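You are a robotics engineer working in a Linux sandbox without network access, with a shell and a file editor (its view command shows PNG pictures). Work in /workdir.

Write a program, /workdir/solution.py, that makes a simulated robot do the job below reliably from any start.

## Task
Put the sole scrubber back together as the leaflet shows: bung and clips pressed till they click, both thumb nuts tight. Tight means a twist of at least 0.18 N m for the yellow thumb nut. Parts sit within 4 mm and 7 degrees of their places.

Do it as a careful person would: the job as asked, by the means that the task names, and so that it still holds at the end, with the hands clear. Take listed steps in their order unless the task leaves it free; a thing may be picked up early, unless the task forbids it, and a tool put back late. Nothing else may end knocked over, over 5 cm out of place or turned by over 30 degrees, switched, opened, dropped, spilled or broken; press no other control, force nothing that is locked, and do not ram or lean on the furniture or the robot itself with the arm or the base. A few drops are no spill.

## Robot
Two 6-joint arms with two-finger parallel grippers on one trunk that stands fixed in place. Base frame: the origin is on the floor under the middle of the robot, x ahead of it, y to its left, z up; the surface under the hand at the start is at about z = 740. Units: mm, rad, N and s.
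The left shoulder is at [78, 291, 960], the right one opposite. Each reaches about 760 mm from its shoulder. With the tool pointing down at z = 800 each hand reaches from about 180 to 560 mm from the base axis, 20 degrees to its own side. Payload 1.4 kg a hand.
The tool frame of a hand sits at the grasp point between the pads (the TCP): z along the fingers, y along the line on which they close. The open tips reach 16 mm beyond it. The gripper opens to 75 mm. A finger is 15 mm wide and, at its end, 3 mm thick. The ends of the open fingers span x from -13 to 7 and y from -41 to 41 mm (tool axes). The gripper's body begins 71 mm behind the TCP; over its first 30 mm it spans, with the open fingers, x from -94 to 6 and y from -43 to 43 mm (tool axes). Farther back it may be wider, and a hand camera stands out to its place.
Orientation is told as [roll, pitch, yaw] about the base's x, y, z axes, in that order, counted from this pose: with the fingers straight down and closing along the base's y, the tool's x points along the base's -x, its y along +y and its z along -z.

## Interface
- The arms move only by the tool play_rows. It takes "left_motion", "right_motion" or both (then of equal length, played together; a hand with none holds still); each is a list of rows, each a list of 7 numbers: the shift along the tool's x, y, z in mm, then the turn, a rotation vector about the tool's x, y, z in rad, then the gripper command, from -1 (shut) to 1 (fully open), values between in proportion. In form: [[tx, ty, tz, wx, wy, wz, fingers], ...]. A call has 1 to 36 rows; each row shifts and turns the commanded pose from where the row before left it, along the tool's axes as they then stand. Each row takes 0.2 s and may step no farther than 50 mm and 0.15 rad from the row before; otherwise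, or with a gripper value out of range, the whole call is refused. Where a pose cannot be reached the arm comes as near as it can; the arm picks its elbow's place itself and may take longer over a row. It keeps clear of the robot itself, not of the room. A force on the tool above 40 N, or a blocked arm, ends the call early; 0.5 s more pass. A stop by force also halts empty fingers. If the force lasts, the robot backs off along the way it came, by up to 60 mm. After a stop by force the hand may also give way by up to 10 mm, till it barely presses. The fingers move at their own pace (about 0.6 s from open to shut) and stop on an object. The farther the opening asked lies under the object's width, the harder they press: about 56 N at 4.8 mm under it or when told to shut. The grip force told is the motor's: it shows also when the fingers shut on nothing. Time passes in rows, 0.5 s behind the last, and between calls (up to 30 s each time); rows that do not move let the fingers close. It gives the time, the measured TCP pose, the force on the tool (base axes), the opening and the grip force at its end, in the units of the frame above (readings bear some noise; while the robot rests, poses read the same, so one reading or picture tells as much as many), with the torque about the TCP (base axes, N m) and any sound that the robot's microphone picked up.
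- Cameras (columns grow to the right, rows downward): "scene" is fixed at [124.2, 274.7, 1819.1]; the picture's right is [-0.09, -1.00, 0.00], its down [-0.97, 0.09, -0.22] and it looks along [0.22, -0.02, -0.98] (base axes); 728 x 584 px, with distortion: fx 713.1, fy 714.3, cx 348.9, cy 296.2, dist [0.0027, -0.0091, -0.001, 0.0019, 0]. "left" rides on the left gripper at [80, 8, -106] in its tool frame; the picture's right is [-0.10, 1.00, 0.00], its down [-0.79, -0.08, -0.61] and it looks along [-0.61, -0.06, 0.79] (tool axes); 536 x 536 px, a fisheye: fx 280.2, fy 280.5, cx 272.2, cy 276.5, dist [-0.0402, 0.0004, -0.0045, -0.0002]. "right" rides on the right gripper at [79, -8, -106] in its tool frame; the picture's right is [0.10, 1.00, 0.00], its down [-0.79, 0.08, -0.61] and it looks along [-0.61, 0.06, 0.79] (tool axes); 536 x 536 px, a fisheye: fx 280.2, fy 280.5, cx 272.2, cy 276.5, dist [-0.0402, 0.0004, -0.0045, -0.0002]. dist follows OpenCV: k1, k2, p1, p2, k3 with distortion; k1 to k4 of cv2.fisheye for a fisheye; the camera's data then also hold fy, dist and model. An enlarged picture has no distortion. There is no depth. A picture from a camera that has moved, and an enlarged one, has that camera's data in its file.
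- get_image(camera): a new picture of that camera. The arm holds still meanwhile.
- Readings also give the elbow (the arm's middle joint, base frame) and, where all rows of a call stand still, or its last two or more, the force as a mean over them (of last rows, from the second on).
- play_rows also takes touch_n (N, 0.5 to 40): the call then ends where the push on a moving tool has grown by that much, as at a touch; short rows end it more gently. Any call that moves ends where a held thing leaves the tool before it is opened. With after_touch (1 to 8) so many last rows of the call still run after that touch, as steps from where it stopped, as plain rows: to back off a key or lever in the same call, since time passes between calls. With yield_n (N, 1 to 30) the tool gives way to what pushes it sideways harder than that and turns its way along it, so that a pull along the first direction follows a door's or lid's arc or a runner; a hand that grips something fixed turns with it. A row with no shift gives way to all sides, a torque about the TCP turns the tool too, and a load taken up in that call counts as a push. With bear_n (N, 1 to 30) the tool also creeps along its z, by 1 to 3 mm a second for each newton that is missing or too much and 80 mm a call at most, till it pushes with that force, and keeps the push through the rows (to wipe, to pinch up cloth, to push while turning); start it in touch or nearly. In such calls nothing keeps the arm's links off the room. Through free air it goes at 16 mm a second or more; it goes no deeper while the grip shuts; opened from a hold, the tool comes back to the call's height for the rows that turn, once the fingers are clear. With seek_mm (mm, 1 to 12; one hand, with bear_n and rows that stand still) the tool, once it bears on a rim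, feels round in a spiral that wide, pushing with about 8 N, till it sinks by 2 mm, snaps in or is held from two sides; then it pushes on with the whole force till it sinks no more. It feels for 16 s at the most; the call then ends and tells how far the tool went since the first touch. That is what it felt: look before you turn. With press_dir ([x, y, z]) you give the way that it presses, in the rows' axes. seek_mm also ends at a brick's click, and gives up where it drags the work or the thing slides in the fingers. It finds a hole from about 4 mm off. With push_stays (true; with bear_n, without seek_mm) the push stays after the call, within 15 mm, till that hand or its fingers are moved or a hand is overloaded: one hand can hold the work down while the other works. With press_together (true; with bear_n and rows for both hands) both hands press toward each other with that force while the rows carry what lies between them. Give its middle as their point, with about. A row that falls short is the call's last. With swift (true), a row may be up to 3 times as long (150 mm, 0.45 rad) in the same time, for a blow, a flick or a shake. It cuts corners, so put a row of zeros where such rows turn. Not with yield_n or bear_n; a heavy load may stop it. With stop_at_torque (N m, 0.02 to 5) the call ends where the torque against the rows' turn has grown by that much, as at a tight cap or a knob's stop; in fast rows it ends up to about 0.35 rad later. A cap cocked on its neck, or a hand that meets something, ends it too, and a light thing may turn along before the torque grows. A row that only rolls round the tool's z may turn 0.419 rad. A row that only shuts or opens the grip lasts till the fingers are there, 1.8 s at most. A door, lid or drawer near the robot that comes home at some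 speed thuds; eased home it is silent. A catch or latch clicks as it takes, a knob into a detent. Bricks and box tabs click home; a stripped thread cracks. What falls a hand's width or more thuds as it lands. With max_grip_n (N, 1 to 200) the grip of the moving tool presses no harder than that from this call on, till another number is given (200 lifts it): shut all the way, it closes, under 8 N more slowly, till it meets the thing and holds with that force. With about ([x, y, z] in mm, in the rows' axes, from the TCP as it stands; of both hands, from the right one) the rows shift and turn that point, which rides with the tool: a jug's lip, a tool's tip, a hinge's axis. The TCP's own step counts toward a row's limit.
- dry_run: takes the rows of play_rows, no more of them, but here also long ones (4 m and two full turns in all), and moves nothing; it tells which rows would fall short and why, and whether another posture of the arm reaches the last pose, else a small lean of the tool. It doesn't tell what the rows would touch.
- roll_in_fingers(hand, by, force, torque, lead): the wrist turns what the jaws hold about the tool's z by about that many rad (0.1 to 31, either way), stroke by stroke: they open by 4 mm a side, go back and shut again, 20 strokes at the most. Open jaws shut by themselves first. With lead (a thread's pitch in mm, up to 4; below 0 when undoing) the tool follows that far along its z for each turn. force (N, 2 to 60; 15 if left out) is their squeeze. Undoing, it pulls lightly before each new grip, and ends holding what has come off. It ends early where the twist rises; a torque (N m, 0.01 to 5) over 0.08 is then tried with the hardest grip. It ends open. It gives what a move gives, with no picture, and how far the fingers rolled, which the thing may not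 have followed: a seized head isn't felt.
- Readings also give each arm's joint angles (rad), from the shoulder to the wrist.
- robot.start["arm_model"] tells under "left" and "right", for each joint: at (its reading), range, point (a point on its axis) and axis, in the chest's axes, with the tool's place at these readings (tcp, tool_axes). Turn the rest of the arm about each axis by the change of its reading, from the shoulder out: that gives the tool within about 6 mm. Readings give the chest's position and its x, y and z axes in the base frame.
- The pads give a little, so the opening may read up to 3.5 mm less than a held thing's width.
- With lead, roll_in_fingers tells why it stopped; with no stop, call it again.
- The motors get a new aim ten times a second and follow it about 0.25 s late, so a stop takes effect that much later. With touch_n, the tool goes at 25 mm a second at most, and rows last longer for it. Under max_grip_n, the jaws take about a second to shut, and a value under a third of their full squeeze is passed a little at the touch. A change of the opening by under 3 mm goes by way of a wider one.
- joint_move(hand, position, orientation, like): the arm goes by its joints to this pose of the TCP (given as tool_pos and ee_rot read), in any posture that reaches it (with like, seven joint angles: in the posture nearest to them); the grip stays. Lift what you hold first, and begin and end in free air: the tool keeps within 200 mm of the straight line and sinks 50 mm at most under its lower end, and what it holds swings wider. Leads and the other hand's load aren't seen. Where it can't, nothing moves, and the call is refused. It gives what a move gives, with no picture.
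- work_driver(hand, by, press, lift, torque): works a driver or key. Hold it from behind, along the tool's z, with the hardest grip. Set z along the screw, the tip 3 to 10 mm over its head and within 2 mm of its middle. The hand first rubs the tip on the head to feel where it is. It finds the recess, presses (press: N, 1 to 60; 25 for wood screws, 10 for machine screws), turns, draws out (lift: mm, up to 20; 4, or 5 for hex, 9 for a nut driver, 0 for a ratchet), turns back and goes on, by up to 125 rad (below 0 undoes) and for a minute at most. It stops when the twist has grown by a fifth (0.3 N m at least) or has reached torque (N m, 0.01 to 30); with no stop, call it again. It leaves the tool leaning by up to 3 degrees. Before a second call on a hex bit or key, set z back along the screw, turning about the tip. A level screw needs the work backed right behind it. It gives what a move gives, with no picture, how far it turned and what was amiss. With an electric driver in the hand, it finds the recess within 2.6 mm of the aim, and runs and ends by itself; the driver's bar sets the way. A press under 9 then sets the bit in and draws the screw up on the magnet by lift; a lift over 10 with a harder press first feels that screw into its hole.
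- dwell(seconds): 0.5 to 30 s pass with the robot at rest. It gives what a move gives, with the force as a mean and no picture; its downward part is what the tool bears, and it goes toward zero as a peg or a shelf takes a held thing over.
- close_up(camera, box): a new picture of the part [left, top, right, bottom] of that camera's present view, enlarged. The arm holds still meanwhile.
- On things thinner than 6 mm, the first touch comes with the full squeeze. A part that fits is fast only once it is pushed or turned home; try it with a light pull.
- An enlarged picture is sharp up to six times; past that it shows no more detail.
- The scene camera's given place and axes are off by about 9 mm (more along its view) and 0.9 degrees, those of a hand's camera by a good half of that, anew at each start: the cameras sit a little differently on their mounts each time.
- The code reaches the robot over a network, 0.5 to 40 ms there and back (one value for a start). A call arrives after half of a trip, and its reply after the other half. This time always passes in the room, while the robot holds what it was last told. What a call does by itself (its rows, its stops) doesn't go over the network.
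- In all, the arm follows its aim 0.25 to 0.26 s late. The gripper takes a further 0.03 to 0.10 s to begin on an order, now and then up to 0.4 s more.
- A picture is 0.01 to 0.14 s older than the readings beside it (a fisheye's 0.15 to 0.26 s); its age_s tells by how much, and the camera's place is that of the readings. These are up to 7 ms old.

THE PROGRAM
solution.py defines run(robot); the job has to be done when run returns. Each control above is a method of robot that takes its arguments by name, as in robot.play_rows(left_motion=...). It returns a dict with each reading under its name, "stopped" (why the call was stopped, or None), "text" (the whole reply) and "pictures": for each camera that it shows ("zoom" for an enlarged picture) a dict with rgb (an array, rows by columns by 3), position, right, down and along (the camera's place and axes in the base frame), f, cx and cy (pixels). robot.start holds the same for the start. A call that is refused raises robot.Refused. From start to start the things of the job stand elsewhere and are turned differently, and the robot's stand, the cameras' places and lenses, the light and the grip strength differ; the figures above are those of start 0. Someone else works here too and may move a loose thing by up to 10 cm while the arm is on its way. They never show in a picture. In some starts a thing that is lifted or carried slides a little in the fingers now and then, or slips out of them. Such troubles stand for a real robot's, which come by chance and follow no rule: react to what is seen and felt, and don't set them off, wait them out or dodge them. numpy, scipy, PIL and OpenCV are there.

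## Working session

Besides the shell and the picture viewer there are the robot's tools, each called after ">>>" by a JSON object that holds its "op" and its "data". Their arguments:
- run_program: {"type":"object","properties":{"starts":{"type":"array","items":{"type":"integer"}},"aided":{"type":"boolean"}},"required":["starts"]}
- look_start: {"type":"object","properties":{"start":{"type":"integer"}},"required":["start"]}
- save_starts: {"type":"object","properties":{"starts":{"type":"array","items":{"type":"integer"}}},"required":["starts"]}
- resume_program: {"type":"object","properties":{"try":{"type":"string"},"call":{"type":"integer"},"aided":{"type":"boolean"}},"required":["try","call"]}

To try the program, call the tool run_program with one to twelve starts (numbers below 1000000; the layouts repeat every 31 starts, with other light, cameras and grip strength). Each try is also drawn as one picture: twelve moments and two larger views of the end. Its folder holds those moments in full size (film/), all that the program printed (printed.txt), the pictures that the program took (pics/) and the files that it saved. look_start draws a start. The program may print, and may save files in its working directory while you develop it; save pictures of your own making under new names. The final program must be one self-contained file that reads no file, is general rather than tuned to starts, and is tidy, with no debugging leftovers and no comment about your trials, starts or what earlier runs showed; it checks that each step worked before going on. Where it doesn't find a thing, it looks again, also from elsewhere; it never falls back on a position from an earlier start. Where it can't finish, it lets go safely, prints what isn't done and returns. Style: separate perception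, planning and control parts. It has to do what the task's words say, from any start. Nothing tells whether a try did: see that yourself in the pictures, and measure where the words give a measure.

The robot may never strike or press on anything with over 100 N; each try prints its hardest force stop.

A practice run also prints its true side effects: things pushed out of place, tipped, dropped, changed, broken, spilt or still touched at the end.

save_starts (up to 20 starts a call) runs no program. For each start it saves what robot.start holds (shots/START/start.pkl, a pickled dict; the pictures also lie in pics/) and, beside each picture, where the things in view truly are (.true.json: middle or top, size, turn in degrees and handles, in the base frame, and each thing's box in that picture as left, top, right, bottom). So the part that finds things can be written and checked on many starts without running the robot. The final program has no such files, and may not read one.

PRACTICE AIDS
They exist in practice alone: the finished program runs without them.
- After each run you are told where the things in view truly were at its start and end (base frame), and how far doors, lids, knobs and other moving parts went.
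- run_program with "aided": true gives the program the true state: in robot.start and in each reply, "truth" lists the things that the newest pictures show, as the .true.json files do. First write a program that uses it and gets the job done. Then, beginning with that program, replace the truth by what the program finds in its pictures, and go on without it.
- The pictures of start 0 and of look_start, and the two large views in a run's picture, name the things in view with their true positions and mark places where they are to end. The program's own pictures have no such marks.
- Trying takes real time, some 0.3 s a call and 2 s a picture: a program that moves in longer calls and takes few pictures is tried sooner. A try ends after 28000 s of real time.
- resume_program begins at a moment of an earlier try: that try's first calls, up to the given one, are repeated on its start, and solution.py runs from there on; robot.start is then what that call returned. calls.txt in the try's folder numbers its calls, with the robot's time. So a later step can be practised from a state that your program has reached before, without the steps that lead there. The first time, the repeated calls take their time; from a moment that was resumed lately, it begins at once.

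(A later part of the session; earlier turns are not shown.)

```bash
cd /workdir && cat src/c_solids.py src/f_models.py src/p_plan.py
```

```text
class Solid:
    """A convex body whose outline is ragged by `fuzz` mm.

    `top` and `side` tell how strongly its faces show the colour looked for (nan: unknown).
    """

    def __init__(self, corners, top=math.nan, side=math.nan, fuzz=0.0):
        self.corners = np.asarray(corners, float)
        self.top, self.side, self.fuzz = top, side, fuzz
        hull = ConvexHull(self.corners)
        self.planes = hull.equations[np.unique(hull.equations.round(4), axis=0, return_index=True)[1]]
        self.middle = (self.corners.min(0) + self.corners.max(0)) / 2
        self.radius = np.linalg.norm(self.corners - self.middle, axis=1).max()
        face, slot = np.nonzero(hull.neighbors > np.arange(len(hull.neighbors))[:, None])
        sides = np.stack([hull.equations[face, :3], hull.equations[hull.neighbors[face, slot], :3]], 1)
        ends = np.stack([hull.simplices[face, (slot + 1) % 3], hull.simplices[face, (slot + 2) % 3]], 1)
        bent = np.sum(sides[:, 0] * sides[:, 1], axis=1) < 0.9999
        self.ends, self.sides = self.corners[ends[bent]], sides[bent]
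        self.triangles = self.corners[hull.simplices]

    def placed(self, pose):
        return Solid(pose(self.corners), self.top, self.side, self.fuzz)

    def skin(self, spacing):
        """Points all over the surface, corners first."""
        count = math.ceil(4 * self.radius / spacing)
        shares = grid(range(count + 1), range(count + 1)) / count
        shares = np.column_stack([shares, 1 - shares.sum(axis=1)])
        points = np.vstack([self.corners, (shares[shares[:, 2] > -1e-9] @ self.triangles).reshape(-1, 3)])
        return points[np.unique(np.round(points / spacing), axis=0, return_index=True)[1]]

    def depth(self, points):
        """Roughly the distance of points from the body, below zero inside it."""
        return (points @ self.planes[:, :3].T + self.planes[:, 3]).max(axis=-1)

    def hit(self, eye, rays, swell=0.0):
        """How far each ray goes before it enters the body (inf if never), and whether through the top."""
        reach, on_top = np.full(len(rays), np.inf), np.zeros(len(rays), bool)
        to_middle = self.middle - eye
        near = np.nonzero(to_middle @ to_middle - (rays @ to_middle) ** 2 < (self.radius + 2 * swell) ** 2)[0]
        slope = rays[near] @ self.planes[:, :3].T + 1e-12
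        at = -(self.planes[:, :3] @ eye + self.planes[:, 3] - swell) / slope
        entries = np.where(slope < 0, at, -np.inf)
        first = entries.max(axis=1)
        struck = (first > 0) & (first <= np.where(slope > 0, at, np.inf).min(axis=1))
        reach[near[struck]] = first[struck]
        on_top[near] = self.planes[entries.argmax(axis=1), 2] > 0.6
        return reach, on_top

    def outline(self, eye, spacing):
        """Points, directions and lengths of the pieces of crease and silhouette that face the eye."""
        facing = np.einsum("ekj,ej->ek", self.sides, eye - self.ends[:, 0]) > 0
        crease = np.sum(self.sides[:, 0] * self.sides[:, 1], axis=1) < 0.85
        ends = self.ends[(facing[:, 0] != facing[:, 1]) | (crease & facing[:, 0])]
        span = ends[:, 1] - ends[:, 0]
        length = np.linalg.norm(span, axis=1)
        counts = np.maximum(np.round(length / spacing).astype(int), 1)
        edge = np.repeat(np.arange(len(ends)), counts)
        share = (np.arange(len(edge)) - np.repeat(np.cumsum(counts) - counts, counts) + 0.5) / counts[edge]
        return ends[edge, 0] + share[:, None] * span[edge], unit(span[edge]), (length / counts)[edge]


def block(x, y, z, *shades):
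    return Solid([(a, b, c) for a in x for b in y for c in z], *shades)


def ring_points(radius, z, centre=(0.0, 0.0), count=24):
    angles = np.arange(count) * 2 * math.pi / count
    radius = radius * 2 / (1 + math.cos(math.pi / count))
    return np.stack([centre[0] + radius * np.cos(angles), centre[1] + radius * np.sin(angles), np.full(count, z)], 1)


def drum(radius, z, *shades, centre=(0.0, 0.0), top_radius=None):
    return Solid(np.vstack([ring_points(radius, z[0], centre), ring_points(top_radius or radius, z[1], centre)]), *shades)


def shaft(radius, x, *shades):
    return Solid(np.vstack([ring_points(radius, x[0]), ring_points(radius, x[1])])[:, ::-1], *shades)


def cast(solids, eye, rays, swell=0.0):
    """Distance to the first solid along each ray, and that face's shade (0 where there is none)."""
    reach, shade = np.full(len(rays), np.inf), np.zeros(len(rays))
    for solid in solids:
        at, on_top = solid.hit(eye, rays, swell)
        nearer = at < reach
        reach[nearer] = at[nearer]
        shade[nearer] = np.where(on_top[nearer], solid.top, solid.side)
    return reach, shade


# =============================================================================
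# What the things look like
#
# The work frame lies in the middle of the scrubber's top face, with x toward the soap ring and y toward the studs.
# A part's frame lies in the middle of its underside, the roller's in the middle of its axle.
# =============================================================================


@dataclass(frozen=True)
class Colour:
    """A hue in degrees with its width and usual chroma.

    Without a hue it is darkness below the brightness `strength`, with chroma counting `width` times as brightness.
    """
    hue: float
    width: float
    strength: float


RED, ORANGE, YELLOW = Colour(3, 10, 0.75), Colour(21, 7, 0.85), Colour(45, 7, 0.85)
GREEN, TEAL, BLUE = Colour(155, 12, 0.3), Colour(186, 18, 0.38), Colour(223, 14, 0.25)
WOOD, PRINT = Colour(33, 7, 0.5), Colour(176, 18, 0.17)
DARK, BLACK, DULL = Colour(None, 0, 0.75), Colour(None, 1.5, 0.75), Colour(None, 0, 1.6)
ANY = math.nan

TABLE = -72.0
TABLE_HEIGHT = 740.0
BOARD_TOP = TABLE + 9
WELL_Y = -39.0
STUDS = ((-85.0, 50.25), (85.0, 50.25))
STUD_TOP = 72.0
RING = (113.05, -51.55)
BUTTON = (-113.05, -54.65)
WIDE_OPEN = 75.0

# A finger from tip to root: tool z, x of its back edge, and its inner and outer face's distance from the pad.
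FINGER = ((16, -6, 0, 2.5), (0, -20, 0.6, 4.8), (-13, -32, 1, 7.7), (-32, -55, 4, 15), (-45, -80, 5.4, 20.7))
ROLL_AXIS = vec(-44, 0, 0)
PAD = vec(0, 0, 9)


@functools.lru_cache(maxsize=None)
def finger_solids(opening):
    return [Solid([(x, side * (opening / 2 + y), z) for z, back, *faces in pair for x in (7, back) for y in faces], 1, 1)
            for side in (-1, 1) for pair in zip(FINGER, FINGER[1:])]


@functools.lru_cache(maxsize=None)
def palm_solids(opening):
    carriers = [block((-98, 9), (side * (opening / 2 - 1), side * (opening / 2 + 29)), (-58, -45)) for side in (-1, 1)]
    return carriers + [block((-97, 9), (-47, 47), (-86, -56)), drum(29, (-200, -86), centre=ROLL_AXIS[:2])]


def gripper_solids(opening):
    return finger_solids(round(opening)) + palm_solids(round(opening))


CAMERA_SOLIDS = [block((72, 103), (-23, 23), (-136, -104)), block((-15, 75), (-12, 12), (-135, -95))]
ROLL_MOTOR = block((-141, -70), (-30, 30), (-205, -135))
TRUNK = [block((-75, 158), (-425, 425), (860, 898))] + [drum(50, (898, 1010), centre=(60, y)) for y in (-300, 300)]


def housing(*shades):
    return [block((-137.6, -56), (-87.8, 87.8), (-60, -0.55), *shades),
            block((56, 137.6), (-87.8, 87.8), (-60, -0.55), *shades),
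            block((-56, 56), (-87.8, -77.75), (-60, -0.55), *shades),
            block((-56, 56), (0.4, 87.8), (-60, -0.55), *shades)]


SCRUBBER = Shape(TEAL, [
    *housing(1, 0.55),
    block((-138.6, 138.6), (-88.8, 88.8), (TABLE, -60), 0, 0),
    block((-56, 56), (-77.75, 0.4), (-60, -26)),
    *(block((-39.7, 39.7), (y - 2.05, y + 2.05), (0, 1.7), 0, 0) for y in 17.05 + 16 * np.arange(4)),
    drum(8.7, (0, 4.1), 0, 0, centre=BUTTON),
    drum(21.2, (0, 20.2), 0, 0, centre=RING),
    drum(17.2, (19.2, 20.5), centre=RING),
    *(drum(13.1, (0, 4), 0, ANY, centre=stud) for stud in STUDS),
    *(drum(6, (0, 76), centre=stud) for stud in STUDS),
    *(block((side * 58, side * 82), (-51, -25), (0, 22)) for side in (-1, 1))])

SCRUBBER_BODY = [
    *housing(),
    block((-139, 139), (-89, 89), (TABLE, -52)),
    block((-160, 160), (-13, 13), (TABLE, TABLE + 7)),
    block((-40, 40), (15, 67), (0, 2)),
    drum(12, (0, 7), centre=BUTTON),
    drum(21.2, (0, 20.2), centre=RING),
    *(drum(13.1, (0, 4), centre=stud) for stud in STUDS),
    *(drum(4.75, (0, STUD_TOP), centre=stud) for stud in STUDS),
    *(block((side * x[0], side * x[1]), (WELL_Y - y, WELL_Y + y), z) for side in (-1, 1)
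      for x, y, z in (((50, 56), 39, (-52, -35)), ((60, 72), 10, (0, 18)), ((76, 79), 11.5, (0, 15))))]

# The leaflet's frame lies under the middle of its lower edge. Each drawing: middle and half size on the sheet.
SHEET = Pose(turn((math.radians(69), 0, 0)), (0, 3, 8))
DRAWINGS = ((-152, 221, 40, 26), (-51, 216, 49, 27), (50, 216, 46, 27), (151, 214, 36, 24), (-151, 127, 36, 24),
            (-50, 124, 32, 21), (50, 124, 32, 21), (151, 126, 36, 23), (-100, 47, 43, 28), (102, 45, 53, 33))
LEAFLET = Shape(PRINT, [block((x - w, x + w), (y - h, y + h), (-1, 0), 1, 1) for x, y, w, h in DRAWINGS])
LEAFLET_BODY = Solid([(x, y, z) for x in (-214, 214) for y, z in ((-2, 0), (106, 290), (147, 290), (147, 0))])
WALL = block((-1500, 1500), (150, 400), (0, 1200))
TABLE_TOP = block((-1500, 1500), (-1500, 1500), (TABLE - 40, TABLE))

ON_SIDE = turn((0, math.pi / 2, 0))
ON_BACK = turn((math.pi / 2, 0, 0))
ON_HEAD = turn((math.pi, 0, 0))
ROUND = [turn_z(angle) for angle in np.arange(24) * math.pi / 12]
TWO_WAYS = [np.eye(3), turn_z(math.pi)]


@dataclass(eq=False)
class Hold:
    """A way to grip a part: the tool's yaw on it, the height of the fingertips on it, and its width there."""
    yaw: float
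    tips: float
    width: float
    cost: float = 0.0


@dataclass(eq=False)
class Kind:
    """A sort of thing: its looks and body, the turns that leave it alike, the ways it can rest, and its seats.

    `entry` is how far above a seat it first meets the scrubber, and `push` the force that takes it home.
    """
    name: str
    shape: Shape
    body: list
    alike: list
    rests: list
    holds: tuple = ()
    seats: tuple = ()
    entry: float = 0.0
    push: float = 0.0
    clicks: bool = False

    def __post_init__(self):
        self.corners = np.vstack([solid.corners for solid in self.body])
        self.skin = np.vstack([solid.skin(6) for solid in self.body])
        self.middle = (self.corners.min(axis=0) + self.corners.max(axis=0)) / 2

    def resting(self, R, x, y, level):
        """Its pose when turned by R, with its middle over x, y and its lowest point on a level."""
        middle = R @ self.middle
        return Pose(R, (x - middle[0], y - middle[1], level - (self.corners @ R[2]).min()))


def bung():
    solids = [drum(11, (8, 22), 1, 0.6), drum(7, (0, 8))]
    return Kind("drain bung", Shape(RED, solids, True), solids, ROUND, [np.eye(3), ON_SIDE, ON_HEAD],
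                holds=(Hold(0, 11, 22),), seats=(upright(0, WELL_Y, -59),), entry=8, push=28, clicks=True)


def sieve():
    solids = [block((-55, 55), (-38, 38), (0, 2)), block((-3, 3), (-15, 15), (2, 16))]
    dots = grid([-5, -4, -3, -2, -1, 1, 2, 3, 4, 5], range(-3, 4), [0]) * 9.17 + (0, 0, 2)
    return Kind("sieve", Dots(DULL, solids, dots, 2.3), solids, TWO_WAYS, [np.eye(3)],
                holds=(Hold(math.pi / 2, 5, 6),), seats=(upright(0, WELL_Y, -35),), entry=35, push=6)


def roller():
    bristles = Solid(np.vstack([shaft(23.6, (-46, 46)).corners, shaft(21, (-50, 50)).corners]), 1, 1, fuzz=1.0)
    solids = [bristles, shaft(14, (-51, 51), 1, 1), shaft(4, (-74, -51), 0, 0), shaft(4, (51, 74), 0, 0)]
    alike = [flip @ turn((angle, 0, 0)) for flip in TWO_WAYS for angle in np.arange(24) * math.pi / 12]
    return Kind("roller brush", Shape(BLUE, solids, True), [shaft(23, (-50.5, 50.5)), shaft(4, (-74.5, 74.5))], alike, [np.eye(3)],
                holds=(Hold(0, -8, 47),), seats=(upright(0, WELL_Y, 8),), entry=14, push=6)


def clip():
    solids = [block((-8.55, 8.55), (-14, 14), (18.2, 26.7), 1, 0.65),
              *(block((-8.55, 8.55), (side * 10.3, side * 14), (0, 18.2), 0.65, 0.65) for side in (-1, 1))]
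    return Kind("axle clip", Shape(ORANGE, solids, True), solids, TWO_WAYS, [np.eye(3), ON_SIDE, ON_BACK, ON_HEAD],
                holds=(Hold(0, 11, 28), Hold(math.pi / 2, 17.5, 17, 0.3)),
                seats=(upright(-66, WELL_Y, 0), upright(66, WELL_Y, 0)), entry=18, push=28, clicks=True)


def brush():
    bristles = Solid(np.vstack([drum(27.8, (7, 48)).corners, drum(25, (3, 52)).corners]), 1, 1, fuzz=1.0)
    solids = [drum(16, (50, 55), 0, 0.5), drum(5.25, (54.5, 55.05), 0.6, 0.6), bristles]
    return Kind("side brush", Shape(BLACK, solids, edge_colour=DULL), [drum(28, (3, 52)), drum(16, (0, 55))], ROUND,
                [np.eye(3), ON_SIDE],
                holds=(Hold(0, 28, 55), Hold(0, 14, 55, 0.1)), seats=tuple(upright(*stud, 4) for stud in STUDS), entry=68, push=6)


def nut():
    solids = [drum(14.4, (4, 16), 1, 0.6), drum(4.1, (15.5, 16.05), 0.25, 0.25), drum(8, (0, 4))]
    return Kind("thumb nut", Shape(YELLOW, solids, True), solids, ROUND, [np.eye(3), ON_SIDE, ON_HEAD],
                holds=(Hold(0, 4.5, 29),), seats=tuple(upright(*stud, 59) for stud in STUDS), entry=13, push=6)


def bottle():
    solids = [drum(17, (0, 2.2), 0.7, 0.7), drum(17, (2.2, 56.6), 0, 0), drum(17, (56.6, 58.2), 1, 1),
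              drum(17, (58.2, 69.2), 1, 1, top_radius=11.4), drum(11.3, (69.2, 85), 0, 0)]
    return Kind("soap bottle", Shape(GREEN, solids, True), [drum(17, (0, 62)), drum(11.3, (62, 85))], ROUND,
                [np.eye(3), ON_SIDE], holds=(Hold(0, 38, 34), Hold(0, 70, 22.5, 0.3)), seats=(upright(*RING, 0),),
                entry=20, push=6)


STEPS = BUNG, SIEVE, ROLLER, CLIP, BRUSH, NUT, BOTTLE = bung(), sieve(), roller(), clip(), brush(), nut(), bottle()


# =============================================================================
# Planning
# =============================================================================

TILTS = np.radians(np.arange(-45, 76, 7.5))
TIP_CORNERS = np.array([(7, 0, 16), (-6, 0, 16), (-20, 0, 0)], float)
GAPS = ((10.0, 0.0), (6.0, 0.3), (3.5, 0.9))
RELEASE_GAP = 3.5
LEAST_SLACK = 5.0
CLEAR_SIGHT = unit(vec(-0.3, 0, 1))


@functools.lru_cache(maxsize=None)
def gripper_skin(opening):
    """Points all over the gripper, and the room in mm that each should keep."""
    fingers = [solid.skin(5 if solid.middle[2] > -13 else 9) for solid in finger_solids(opening)]
    rest = [solid.skin(15) for solid in palm_solids(opening) + CAMERA_SOLIDS + [ROLL_MOTOR]]
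    points = np.vstack(fingers + rest)
    return points, np.clip(2.5 + 0.1 * (16 - points[:, 2]), 2.5, 12), len(rest[-1])


def hold_pose(hold, tilt):
    """The tool's pose in a part's frame when it holds the part with a tilt."""
    tool = tool_pose(np.zeros(3), hold.yaw, tilt)
    tool = tool.shifted(-tool(PAD))
    return tool.shifted(UP * (hold.tips - tool(TIP_CORNERS)[:, 2].min()))


@dataclass
class Pick:
    """How to take a thing: the tool's pose on it, the way out from there, and how wide the fingers open."""
    hand: str
    hold: Hold
    tilt: float
    tool: Pose
    way_out: np.ndarray
    opening: float
    cost: float

    def path(self):
        return [self.tool, self.tool.shifted(UP * 12), self.tool.shifted(UP * 12 + self.way_out)]


class Planner:
    """Chooses grips and paths that the arms reach and that keep clear of all that is known."""

    def __init__(self, calibration, world, without=None):
        self.calibration, self.world = calibration, world
        placed = world.obstacles(without) + [(TRUNK, calibration.stand())]
        self.solids = [solid.placed(pose) for solids, pose in placed for solid in solids]

    def distance(self, points, enough):
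        """Each point's distance from the obstacles, as far as it is below `enough`."""
        flat = points.reshape(-1, 3).astype(np.float32)
        distance = np.full(len(flat), enough, np.float32)
        columns = np.ascontiguousarray(flat.T)
        for solid in self.solids:
            low, high = solid.corners.min(axis=0) - enough, solid.corners.max(axis=0) + enough
            near = np.nonzero((columns[2] < high[2]) & (columns[0] > low[0]) & (columns[0] < high[0])
                              & (columns[1] > low[1]) & (columns[1] < high[1]))[0]
            distance[near] = np.minimum(distance[near], solid.depth(flat[near]))
        return distance.reshape(points.shape[:-1])

    def clearance(self, tools, joints, opening, load=None, least=0.0):
        """The share of the wanted room that the gripper and its load keep at each tool pose, 1 being all of it."""
        skin, wanted, motor = gripper_skin(round(opening))
        points = np.repeat(skin[None], len(tools), axis=0)
        unroll = Rotation.from_rotvec(joints[:, 5:] * UP * self.calibration.arms["left"].roll_sense).as_matrix()
        points[:, -motor:] = (points[:, -motor:] - ROLL_AXIS) @ unroll + ROLL_AXIS
        if load is not None:
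            points = np.concatenate([points, np.repeat(load[None], len(tools), axis=0)], axis=1)
            wanted = np.concatenate([wanted, np.full(len(load), 2.0)])
        points = points @ np.array([tool.R.T for tool in tools]) + np.array([tool.p for tool in tools])[:, None]
        wanted = np.maximum(wanted, least)
        return np.minimum((self.distance(points, wanted.max()) / wanted).min(axis=1), 1)

    def costs(self, hand, chains, opening):
        """What it costs to pass through each chain of tool poses, for want of reach and room (inf: impossible)."""
        joints, slack = self.calibration.solve(hand, [tool for chain in chains for tool in chain])
        joints, slack = joints.reshape(len(chains), -1, 6), slack.reshape(len(chains), -1).min(axis=1)
        room = np.where(slack > LEAST_SLACK, 1.0, 0.0)
        for stage in range(joints.shape[1]):
            alive = np.nonzero(room > 0.2)[0]
            if len(alive):
                tools = [chains[index][stage] for index in alive]
                room[alive] = np.minimum(room[alive], self.clearance(tools, joints[alive, stage], opening))
        posture = 0.05 * np.abs(joints[:, 0, 5]) + 0.1 * np.abs(joints[:, 0, 4] - math.pi / 2)
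        return np.where(room > 0.2, 3 * (1 - room) + np.clip(1 - slack / 30, 0, 1) + posture, np.inf)

    def best_pick(self, hand, thing, hold, tilt, near=None):
        """The cheapest way to take a thing with one hold and tilt, or None."""
        kind, floor = thing.kind, thing.pose(thing.kind.corners)[:, 2].min()
        tools = [thing.pose @ Pose(R) @ hold_pose(hold, tilt) for R in kind.alike]
        tools = [tool for tool in tools if tool.R[2, 2] < -0.5 and abs(tool.R[2, 1]) < (0.6 if kind is ROLLER else 0.3)]
        lifts = [max(floor + 3 - tool(TIP_CORNERS)[:, 2].min(), 0) for tool in tools]
        tools = [tool.shifted(UP * lift) for tool, lift in zip(tools, lifts) if lift < 6]
        if not tools:
            return None
        top, best = thing.pose(kind.corners)[:, 2].max(), None
        for gap, gap_cost in GAPS:
            opening = min(hold.width + 2 * gap, WIDE_OPEN)
            picks = []
            for tool in tools:
                rise = max(top - tool(TIP_CORNERS)[:, 2].min() + 10, 32)
                cost = gap_cost + hold.cost + 0.5 * abs(tool.R[2, 1]) + (3 * near.gap(tool)[1] if near else 0)
                picks += [Pick(hand, hold, tilt, tool, UP * rise, opening, cost),
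                          Pick(hand, hold, tilt, tool, tool.R[:, 2] * rise / tool.R[2, 2], opening, cost + 0.3)]
            chains = [[pick.tool, pick.tool.toward(pick.path()[2], 0.5), pick.path()[2]] for pick in picks]
            for pick, cost in zip(picks, self.costs(hand, chains, opening)):
                pick.cost += cost
            for pick in sorted(picks, key=lambda pick: pick.cost):
                if pick.cost >= (best.cost if best else np.inf):
                    break
                if self.lifts_freely(thing, pick):
                    best = pick
            if best and best.cost < 0.5:
                break
        return best

    def lifts_freely(self, thing, pick):
        """Whether the palm spares the thing, and the thing comes out without brushing anything."""
        skin = thing.pose(thing.kind.skin)
        in_tool = pick.tool.inv()(skin)
        if min(solid.depth(in_tool).min() for solid in palm_solids(round(pick.opening))) < 6:
            return False
        distance = self.distance(np.stack([skin + UP * 12 + pick.way_out * share for share in (0, 0.5, 1)]), 4.0)
        return distance[1:].min() >= min(distance[0].min() - 0.5, 3.0)

    def best_place(self, hand, kind, grip, width, seat, near=None):
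        """The cheapest turn of a seat for a part held with `grip` (the tool in its frame), and the cost."""
        turned = [seat @ Pose(R) for R in kind.alike]
        turned = [pose for pose in turned if (pose @ grip).R[2, 2] < -0.2]
        if not turned:
            return seat, np.inf
        heights = np.linspace(0, hover_height(kind, seat), 4)
        costs = self.costs(hand, [[(pose @ grip).shifted(UP * z) for z in heights] for pose in turned], width + 2 * RELEASE_GAP)
        costs += [0.6 * abs((pose @ grip).R[2, 1]) + (0.5 * near.gap(pose @ grip)[1] if near else 0) for pose in turned]
        return turned[costs.argmin()], costs.min()

    def choose(self, thing, seats, hands=HANDS):
        """The cheapest way to bring a thing to one of some seats, as a Pick and the turned seat, or None."""
        kind, best, best_cost = thing.kind, None, np.inf
        for tilt in sorted(TILTS, key=lambda tilt: abs(tilt - 0.25)):
            tilt_cost = 0.8 * abs(tilt - 0.25)
            for hand, hold in itertools.product(hands, kind.holds):
                pick = self.best_pick(hand, thing, hold, tilt) if tilt_cost + hold.cost < best_cost else None
                for seat in seats if pick and tilt_cost + pick.cost < best_cost else ():
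                    turned, cost = self.best_place(hand, kind, thing.pose.inv() @ pick.tool, hold.width, seat)
                    if tilt_cost + pick.cost + cost < best_cost:
                        best, best_cost = (pick, seat, turned), tilt_cost + pick.cost + cost
        self.last_cost = best_cost  #DEV
        return best

    def first_free(self, hand, tools, room):
        """The first of some tool poses that the arm reaches and that keeps so much room, or None."""
        joints, slack = self.calibration.solve(hand, tools)
        for tool, angles in itertools.compress(zip(tools, joints), slack > 2 * LEAST_SLACK):
            if self.clearance([tool], angles[None], WIDE_OPEN, least=room)[0] >= 1:
                return tool
        return None

    def lookout(self, hand, target, earlier=()):
        """A tool pose whose camera looks down on a target, unlike some earlier ones, or None."""
        toward = target - self.calibration.stand()(self.calibration.arms[hand].foot)
        bearing, options = math.atan2(toward[1], toward[0]), []
        for swing, tilt, distance in grid(both_ways(1.2, 0.4), np.arange(-0.45, 0.7, 0.18), range(290, 520, 45)):
            tool = tool_pose(np.zeros(3), bearing + swing, tilt)
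            tool = tool.shifted(target - tool(self.calibration.mounts[hand].p + distance * CLEAR_SIGHT))
            cost = distance / 250 + abs(tilt + 0.1) + 0.2 * abs(swing)
            cost += sum(max(1.5 - np.linalg.norm(other.p - tool.p) / 100, 0) for other in earlier)
            if tool.p[2] > STUD_TOP + 45:
                options.append((cost, tool))
        return self.first_free(hand, [tool for _, tool in sorted(options, key=lambda option: option[0])], 45)

    def parking(self, hand):
        """A tool pose that leaves the table to the other arm."""
        foot = self.calibration.arms[hand].foot
        bearings = np.sign(foot[1]) * vec(1.1, 0.9, 1.3, 1.5, 0.7, 1.7, 0.5)
        tools = [self.calibration.stand() @ tool_pose((*(foot + turn_z(bearing)[:, 0] * 235)[:2], 1015), bearing)
                 for bearing in bearings]
        return self.first_free(hand, tools, 70) or self.first_free(hand, tools, 35) or tools[0]

    def route(self, hand, start, goal, opening, load=None):
        """Joint angles to pass through from one set to another, and the share of the wanted room that they keep."""
        ends = [start, goal]
        tools = [self.calibration.tool(hand, joints) for joints in ends]
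        enough = self.clearance(tools, np.array(ends), opening, load, 14).min() - 0.05
        ways = [[], *([a] for end in tools for a in self.raised(hand, end))]
        ways += [[a, b] for a in self.raised(hand, tools[0]) for b in self.raised(hand, tools[1])]
        ways = sorted(([start, *way, goal] for way in ways), key=lambda way: sum(map(joint_gap, way, way[1:])))
        rooms, best, best_room = {}, None, -np.inf
        for way in ways:
            room = 1.0
            for a, b in zip(way, way[1:]):
                key = a.tobytes(), b.tobytes()
                if key not in rooms and room > best_room:
                    joints = np.linspace(a, b, math.ceil(joint_gap(a, b) / 18) + 2)
                    rooms[key] = self.clearance([self.calibration.tool(hand, q) for q in joints], joints, opening, load, 14).min()
                room = min(room, rooms.get(key, -np.inf))
            if room > best_room:
                best, best_room = way, room
            if room >= enough:
                break
        return best, best_room

    def raised(self, hand, tool):
        """Joint angles that hold the tool higher, and nearer to the arm's foot where that is needed."""
        inward = unit((self.calibration.stand()(self.calibration.arms[hand].foot) - tool.p) * (1, 1, 0))
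        found = []
        for height in (z for z in (30, 75, 120, 165, 215) if z > tool.p[2] - 20):
            pulls = [tool.shifted(UP * (height - tool.p[2]) + inward * pull) for pull in (0, 25, 50, 90, 140, 200, -50, -100)]
            joints, slack = self.calibration.solve(hand, pulls)
            found += list(joints[slack > LEAST_SLACK][[0, 2] if (slack > LEAST_SLACK).sum() > 2 else slice(1)])
        return found


def joint_gap(a, b):
    """About how many mm the gripper goes between two sets of joint angles."""
    return np.linalg.norm((b - a) * (450, 450, 400, 250, 200, 130))


def hover_height(kind, seat):
    """How far above its seat a part waits before it goes in."""
    return max(kind.entry, -seat.p[2] + 5) + 16
```

```bash
cd /workdir && cat src/s_survey.py src/t_handle.py exp/m4.py exp/harness.py
```

```text
# =============================================================================
# Control: moving about and looking round
# =============================================================================

SIGHTS = ((0, 0, -20), (-270, -40, TABLE), (270, -30, TABLE), (110, 150, TABLE), (0, -160, TABLE))


class Unfinished(Exception):
    """The job can't be carried on."""


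class Station:
    """The robot at its table: its arms and eyes, and what it has learnt through them."""

    def __init__(self, robot):
        self.robot = robot
        self.calibration = Calibration(robot.start)
        self.world = World()
        self.eyes = Eyes(robot, self.calibration)
        self.arms = {hand: Arm(robot, hand, self.calibration) for hand in HANDS}
        self.parked = set()

    def planner(self, without=None):
        return Planner(self.calibration, self.world, without)

    def travel(self, arm, tool, load=None):
        """Takes a hand to a pose by a clear way, once the other one is out of it."""
        for other in self.arms.values():
            if other is not arm:
                self.park(other)
        self.parked.discard(arm.hand)
        self.swing_to(arm, tool, load)

    def swing_to(self, arm, tool, load=None):
        way, room = self.planner().route(arm.hand, arm.aim, arm.joints_for([tool])[0], arm.asked, load)
        note("route", arm.hand, len(way), round(room, 2))  #DEV
        arm.swing(way[1:])

    def park(self, arm):
        if arm.hand not in self.parked:
            self.swing_to(arm, self.planner().parking(arm.hand))
            self.parked.add(arm.hand)

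    def look(self, arm, screens=()):
        """A new capture, after the calibration has learnt from it."""
        capture = self.eyes.capture(arm)
        self.sight_scrubber(capture, screens)
        return capture

    def sight_scrubber(self, capture, screens=()):
        shot = self.calibration.shot(capture).behind([*self.world.assembled(), *screens])
        fit = fit_scrubber(shot, self.calibration.doubt(capture))
        used = fit.share > 0.6 and fit.amount > 40 and self.calibration.observe(capture, fit)
        show_scrubber(self, capture, shot, fit, used)  #DEV
        return used

    def overview(self):
        """The scene camera's shot, set right by the scrubber where it shows that."""
        shot = self.eyes.overview()
        fit = fit_scrubber(shot.behind(self.world.assembled()), 0.025, 0.01)
        note("overview", round(fit.share, 2), round(fit.amount), fit.pose.twist)  #DEV
        if fit.share > 0.5:
            shot.view.pose = fit.pose.inv() @ shot.view.pose
        return shot

    def locate_scrubber(self):
        """Finds the scrubber roughly, turning the arms aside for another look if need be. Gives the hands' captures."""
        captures = [self.eyes.capture(arm, self.robot.start["pictures"][hand]) for hand, arm in self.arms.items()]
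        shots = [self.eyes.overview(self.robot.start["pictures"]["scene"]), *map(self.calibration.shot, captures)]
        for bearing in (0.3, -0.3, 0.8, None):
            pose, score = max(map(find_scrubber, shots), key=lambda found: found[1])
            note("scrubber", pose.p, round(math.degrees(pose.yaw)), round(score, 2))  #DEV
            if score > 0.68:
                self.calibration.set_scrubber(pose)
                return captures
            if bearing is None:
                raise Unfinished("the scrubber was not found")
            for arm in self.arms.values():
                foot, yaw = arm.kinematics.foot, bearing * np.sign(arm.kinematics.foot[1])
                tool = tool_pose((*(foot + turn_z(yaw)[:, 0] * 290)[:2], 1050), yaw, 0.3)
                arm.swing([arm.kinematics.joints_of(tool)])
                captures.append(self.eyes.capture(arm))
            shots = [self.eyes.overview(), *map(self.calibration.shot, captures[-2:])]

    def survey(self):
        """Looks over the table with both hands, sets the calibration right and notes all things."""
        captures = self.locate_scrubber()
        planner = self.planner()
        for hand, arm in self.arms.items():
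            for tool in filter(None, (planner.lookout(hand, vec(*sight)) for sight in SIGHTS)):
                self.travel(arm, tool)
                captures.append(self.eyes.capture(arm))
            self.park(arm)
            captures.append(self.eyes.capture(arm))
            fingers = fit_fingers(self.calibration, [capture for capture in captures if capture.hand == hand])
            note("fingers", hand, round(fingers.share, 2), fingers.pose.twist)  #DEV
            if fingers.share > 0.6:
                self.calibration.set_camera(hand, fingers)
        unused = [capture for capture in sorted(captures, key=self.off_centre) if not self.sight_scrubber(capture)]
        if len(unused) == len(captures):
            raise Unfinished("the scrubber was not seen clearly")
        shots = [self.overview(), *map(self.calibration.shot, captures)]
        leaflet, score = find_leaflet([shot.behind([(SCRUBBER_BODY, Pose())]) for shot in shots])
        note("leaflet", leaflet.p, round(math.degrees(leaflet.yaw)), round(score, 2))  #DEV
        if score > 0.45:
            self.world.set_leaflet(leaflet)
        shots = [shot.behind(self.world.screens()) for shot in shots]
        self.world.board = find_board(self.world.plan(shots, BOARD_TOP))
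        for kind in STEPS:
            self.world.take_in(shots, kind)
        show_world(self, shots)  #DEV

    def off_centre(self, capture):
        """The angle between the scrubber and the clearest part of a capture's view."""
        camera, tool = (get(capture.hand, capture.joints) for get in (self.calibration.camera, self.calibration.tool))
        return math.acos(-unit(camera.p) @ tool.R @ CLEAR_SIGHT)


# =============================================================================
# Control: taking and setting parts
# =============================================================================


@dataclass
class Held:
    """A part between the fingers, with its pose in the tool's frame."""
    kind: Kind
    hold: Hold
    grip: Pose

    def tool_for(self, pose, height=0.0):
        return pose.shifted(UP * height) @ self.grip.inv()


class Handler(Station):
    """Takes parts from the table and sets them into their seats."""

    def study(self, arm, thing):
        """Looks closely at a loose thing; gives it as it lies now, or None if it is gone."""
        world, kind = self.world, thing.kind
        screens = world.screens() + world.bodies(thing)
        capture = self.look(arm)
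        shot = self.calibration.shot(capture).behind(screens)
        seen = identify([shot], kind, thing.middle, world.level_at(thing.middle), 14)
        note("study", kind.name, round(seen.score, 2), seen.middle - thing.middle)  #DEV
        world.loose.remove(thing)
        if seen.score > 0.6:
            zoom = self.calibration.shot(self.eyes.close_up(capture, seen.pose(kind.corners), 14)).behind(screens)
            fit = fit_resting(zoom, seen)
            show_part("rest", zoom, kind, fit, seen.pose)  #DEV
            if fit.share > 0.4:
                world.loose.append(Thing(kind, fit.pose, max(seen.score, 0.9)))
                return world.loose[-1]
        world.take_in([self.calibration.shot(capture).behind(world.screens())], kind)
        return None

    def take(self, thing, pick):
        """Picks a thing up; gives it as Held, or None if it wasn't where it was expected or wasn't caught."""
        arm, kind = self.arms[pick.hand], thing.kind
        arm.asked = pick.opening
        self.travel(arm, pick.path()[-1])
        seen = self.study(arm, thing)
        if seen is None or seen.pose.gap(thing.pose)[0] > 20:
            return None
        planned, pick = pick, self.planner(seen).best_pick(pick.hand, seen, pick.hold, pick.tilt, pick.tool)
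        if pick is None or pick.tool.gap(planned.tool)[1] > 0.5:
            return None
        on, above, top = pick.path()
        arm.asked = pick.opening
        arm.glide([top, above])
        arm.settle(above, PAD, 1.2, tries=2)
        arm.glide([on], 5)
        arm.settle(on, PAD, 1.2, tries=2)
        grip = arm.tool.inv() @ seen.pose
        note("at part", on.inv()(arm.tool.p), np.degrees(on.gap(arm.tool)[1]).round(2))  #DEV
        arm.grip(0)
        note("gripped", arm.opening, "of", pick.hold.width, on.inv()(arm.tool.p), arm.reply[arm.hand + "_grasp_force"])  #DEV
        caught = -5 < arm.opening - pick.hold.width < 3
        if not caught:
            arm.grip(pick.opening)
        arm.relax()
        arm.glide([above, top])
        if not caught:
            return None
        self.world.loose.remove(seen)
        return Held(kind, pick.hold, grip.shifted((0, -grip(kind.middle)[1], 0)))

    def inspect(self, arm, held):
        """Looks at the scrubber and at the held part, and tells whether that part is still there."""
        capture = self.look(arm, [(held.kind.body, arm.tool @ held.grip)])
        zoom = self.calibration.shot(self.eyes.close_up(capture, (arm.tool @ held.grip)(held.kind.corners), 22))
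        fit = fit_held(zoom.behind(self.world.screens()), held.kind, arm.tool, held.grip)
        show_part("held", zoom.behind(self.world.screens()), held.kind, fit, arm.tool @ held.grip, [(SCRUBBER_BODY + [drum(7.4, (-53, -52), centre=(0, WELL_Y))], Pose())])  #DEV
        if fit.share > 0.35:
            held.grip = arm.tool.inv() @ fit.pose
        return fit.share > 0.35

    def bring(self, arm, held, seat):
        """Carries a part over its seat; gives the seat as it is best turned for the grip."""
        kind = held.kind
        turned, _ = self.planner().best_place(arm.hand, kind, held.grip.inv(), held.hold.width, seat)
        self.travel(arm, held.tool_for(turned, hover_height(kind, seat)), held.grip(kind.skin))
        return turned

    def height_over(self, arm, held, seat):
        return arm.tool(held.grip.p)[2] - seat.p[2]

    def set_in(self, arm, held, seat):
        """Lowers a held part into its seat, and tells whether it went home."""
        kind, point = held.kind, held.grip.p
        arm.heard = ""
        arm.glide([held.tool_for(seat, kind.entry + 7)], 8)
        arm.settle(held.tool_for(seat, kind.entry + 3), point, 0.6, 3)
        state(self, arm, held, seat, "settled")  #DEV
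        arm.push(held.tool_for(seat, kind.entry - 5), point, -2 * UP, 2)
        state(self, arm, held, seat, "entered")  #DEV
        if self.height_over(arm, held, seat) < kind.entry - 3:
            arm.push(held.tool_for(seat), point, -3 * UP, 5)
            state(self, arm, held, seat, "lowered")  #DEV
        if self.height_over(arm, held, seat) > 2 or kind.clicks and not arm.heard:
            arm.seek(kind.push, 6)
            state(self, arm, held, seat, "sought")  #DEV
        arm.relax()
        state(self, arm, held, seat, "relaxed")  #DEV
        return bool(arm.heard) if kind.clicks else self.height_over(arm, held, seat) < 3

    def let_go(self, arm, held, rise):
        arm.relax()
        arm.grip(min(held.hold.width + 2 * RELEASE_GAP, WIDE_OPEN))
        arm.glide([arm.tool.shifted(UP * rise)])


def tell_truth(st, kind):
    S = st.calibration.stand()
    for t in DEV.get("truth", []):
        if t["name"].split()[-2:] == kind.name.split()[-2:] or kind is SIEVE and "sieve" in t["name"]:
            note("    TRUE", S(vec(*t["centre"])), t["centre"], "yaw", t["yaw"] + math.degrees(S.yaw), "tilt", t["tilt"], t["foot_top_z"])


def fetch(st, kind):
    for attempt in range(3):
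        thing = st.world.candidates(kind)[0]
        pick, seat, turned = st.planner(thing).choose(thing, st.world.free_seats(kind))
        note("PLAN", kind.name, pick.hand, round(math.degrees(pick.tilt)), pick.opening, round(pick.cost, 2), pick.hold)
        held = st.take(thing, pick)
        if held:
            break
    arm = st.arms[pick.hand]
    turned = st.bring(arm, held, seat)
    st.inspect(arm, held)
    tell_truth(st, kind)
    note("    believed", (arm.tool @ held.grip)(kind.middle))
    checkpoint("hover", st, held, seat, turned, arm.hand)
    return arm, held, seat, turned


def finish(st, arm, held, seat, turned):
    kind = held.kind
    st.let_go(arm, held, hover_height(kind, seat))
    st.world.seated.append((kind, seat))
    capture = st.look(arm)
    zoom = st.calibration.shot(st.eyes.close_up(capture, seat(kind.corners), 22)).behind([(SCRUBBER_BODY, Pose())])
    show_part("done", zoom, kind, fit_resting(zoom, Thing(kind, turned, 1)), turned)
    tell_truth(st, kind)
    checkpoint("done", st)


def one(st, kind):
    arm, held, seat, turned = fetch(st, kind)
    for again in range(2):
        if st.set_in(arm, held, turned):
            break
        arm.glide([held.tool_for(turned, hover_height(kind, seat))])
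        st.inspect(arm, held)
    finish(st, arm, held, seat, turned)


def body(robot):
    global TILTS
    st = Handler(robot)
    st.survey()
    checkpoint("survey", st)
    x, y = st.calibration.state[:2]
    if abs(y - 108) < 25:
        for kind in (BUNG, SIEVE, ROLLER, CLIP, CLIP):
            one(st, kind)
    elif abs(y - 28) < 25:
        for kind in (ROLLER, CLIP, BRUSH, BRUSH, BOTTLE):
            one(st, kind)
    else:
        one(st, BRUSH)
        stud = st.world.seated[0][1]
        NUT.seats = tuple(s for s in NUT.seats if abs(s.p[0] - stud.p[0]) < 1)
        TILTS = [0.0]
        arm, held, seat, turned = fetch(st, NUT)
        arm.glide([held.tool_for(turned, 20)], 8)
        arm.settle(held.tool_for(turned, 16), held.grip.p, 0.6, 3)
        state(st, arm, held, turned, "settled")
        arm.push(held.tool_for(turned, 9), held.grip.p, -2 * UP, 2)
        state(st, arm, held, turned, "entered")
        st.look(arm); tell_truth(st, NUT)
        arm.seek(6, 5)
        state(st, arm, held, turned, "sought")
        st.look(arm); tell_truth(st, NUT)
        for by in (6.3, 12.6, 31, 31):
            r = robot.roll_in_fingers(hand=arm.hand, by=by, force=15, torque=0.25, lead=1.25)
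            arm.take_in(r)
            state(st, arm, held, turned, "rolled")
            st.look(arm); tell_truth(st, NUT)
            if "twist" in r["text"] and "rose" in r["text"]:
                break


run = harnessed(body)


# ---- development harness ----
import pickle, time, traceback, os, copy
np.set_printoptions(precision=2, suppress=True, linewidth=200)
T0 = time.time()
DEV = dict(robot=None, n=0, images=True)


def note(*a):
    r = DEV["robot"]
    with open("notes.txt", "a") as f:
        print(f"[{r.calls if r else 0:3d} {time.time() - T0:4.0f}s]", *a, file=f)


def _dot(im, p, col, r=14):
    if np.abs(p).max() < 5000:
        cv2.circle(im, tuple(map(int, np.round(p * 16))), r, col, -1, cv2.LINE_AA, 4)


def save_overlay(name, shot, edges=(), wires=()):
    if not DEV["images"]:
        return
    im = shot.view.rgb.copy()
    for solids, pose in wires:
        eye = pose.inv()(shot.eye)
        P = np.vstack([s.outline(eye, 3 / shot.scale(pose(solids[0].middle)))[0] for s in solids])
        ok = cast(solids, eye, unit(P - eye))[0] > np.linalg.norm(P - eye, axis=1) - 1.0
        for p in shot.view.project(pose(P[ok])):
            _dot(im, p, (255, 0, 255), 8)
    for shape, pose in edges:
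        e = shape.match(shot, pose, 3.5)
        for p, w, x, rr in zip(shot.view.project(pose(e.points)), e.weights, e.expected, e.misfit(pose)):
            _dot(im, p, (0, 255, 0) if w > .3 * x and abs(rr) < 1.4 else (255, 0, 0))
    os.makedirs("dbg", exist_ok=True)
    DEV["n"] += 1
    cv2.imwrite(f"dbg/{DEV['robot'].calls:03d}_{DEV['n']:03d}_{name}.jpg", im[:, :, ::-1])


def show_scrubber(station, capture, shot, fit, used):
    note("  base", capture.hand, "share %.2f amount %d" % (fit.share, fit.amount), used, np.degrees(fit.pose.twist[:3]), fit.pose.p,
         "chi %.1f" % station.calibration.last[1] if used else "")
    save_overlay("base", shot, [(SCRUBBER, fit.pose)])


def show_part(name, shot, kind, fit, guess, wires=()):
    d = (guess.inv() @ fit.pose).twist
    note("  " + name, kind.name, "share %.2f amount %d" % (fit.share, fit.amount), np.degrees(guess.R @ d[:3]), guess.R @ d[3:])
    save_overlay(name, shot, [(kind.shape, fit.pose)], wires)
    keep_shot(name, shot, kind=kind, fit=fit.pose, guess=guess, tool=shot.screens[0][1])


def state(st, arm, held, turned, tag):
    part = arm.tool @ held.grip
    note("   ", tag, "off", part.p - turned.p, "rot", np.degrees(rotvec_of(part.R @ turned.R.T)), "F", arm.reply[arm.hand + "_force"], "M", arm.reply[arm.hand + "_moment"], "open", arm.opening, "short", np.degrees(arm.aim - arm.joints), arm.heard)


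def true_of(word):
    return [{k: t[k] for k in t if k in ("centre", "yaw", "tilt", "foot_top_z", "size")} for t in DEV.get("truth", []) if word in t["name"]]


def show_world(st, shots):
    S = st.calibration.stand().inv()
    for k in STEPS:
        note(k.name, *[f"{t.middle[:2].round()} yaw {math.degrees(t.pose.yaw):.0f} lean {math.degrees(t.pose.lean):.0f} s {t.score:.2f};" for t in st.world.candidates(k)])
    save_overlay("world", shots[0], wires=st.world.bodies() + ([([st.world.board], Pose())] if st.world.board else []) + st.world.backdrop[:1])


class Recorder:
    """Counts calls and keeps the replies without their pixels."""

    def __init__(self, robot, calls=0):
        self.robot, self.calls, self.log = robot, calls, []
        self.start, self.Refused = robot.start, robot.Refused

    def __getattr__(self, name):
        def call(**kw):
            self.calls += 1
            try:
                reply = getattr(self.robot, name)(**kw)
            except self.Refused as e:
                note("REFUSED", name, e)
                raise
            light = {k: v for k, v in reply.items() if k != "pictures"}
            light["pictures"] = {c: {**p, "rgb": cv2.imencode(".png", p["rgb"], [cv2.IMWRITE_PNG_COMPRESSION, 1])[1]} for c, p in reply.get("pictures", {}).items()}
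            self.log.append((self.calls, name, kw, light))
            if reply.get("stopped"):
                note("STOPPED", reply["stopped"])
            if reply.get("truth"):
                DEV["truth"] = reply["truth"]
            extra = [l for l in reply["text"].split("\n") if not l.startswith(("left", "right", "time_s", "chest", "stops so", "truth"))]
            if extra and name not in ("get_image", "close_up"):
                note("TEXT", extra, {k: v for k, v in reply.items() if not k.startswith(("left", "right", "time_s", "chest", "text", "pictures", "stopped", "truth"))})
            return reply
        return call

    def save(self):
        pickle.dump(dict(start=self.start, log=self.log), open("log.pkl", "wb"))


def _shared():
    names = {"robot": DEV["robot"]}
    for i, k in enumerate(STEPS):
        names[f"kind{i}"] = k
        names.update({f"seat{i}_{j}": s for j, s in enumerate(k.seats)})
        names.update({f"hold{i}_{j}": s for j, s in enumerate(k.holds)})
    names.update({n: v for n, v in globals().items() if isinstance(v, (type, Solid))})
    return names


def checkpoint(name, *state, quiet=False):
    ids = {id(v): n for n, v in _shared().items()}

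    class P(pickle.Pickler):
        def persistent_id(self, obj):
            return ids.get(id(obj))

        def reducer_override(self, obj):
            if id(type(obj)) in ids and not isinstance(obj, type) and type(obj).__module__ == Pose.__module__:
                return object.__new__, (type(obj),), obj.__dict__
            return NotImplemented
    os.makedirs("ck", exist_ok=True)
    P(open(f"ck/{DEV['robot'].calls:03d}_{name}.pkl", "wb")).dump(state)
    quiet or note("CHECKPOINT", name)


def restore(path):
    names = _shared()

    class U(pickle.Unpickler):
        def persistent_load(self, n):
            return names[n]
    return U(open(path, "rb")).load()


def harnessed(body, calls=0):
    def run(robot):
        DEV["robot"] = robot = Recorder(robot, calls)
        try:
            body(robot)
        except Exception:
            note(traceback.format_exc())
            print(traceback.format_exc()[-600:])
        finally:
            robot.save()
            note("end")
    return run


def keep_shot(name, shot, **more):
    """Saves a placed shot for offline work."""
    view = copy.copy(shot.view)
    view.rgb = cv2.imencode(".png", view.rgb, [cv2.IMWRITE_PNG_COMPRESSION, 1])[1]
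    checkpoint("shot_" + name, Shot(view, shot.white, shot.screens), more, quiet=True)
```

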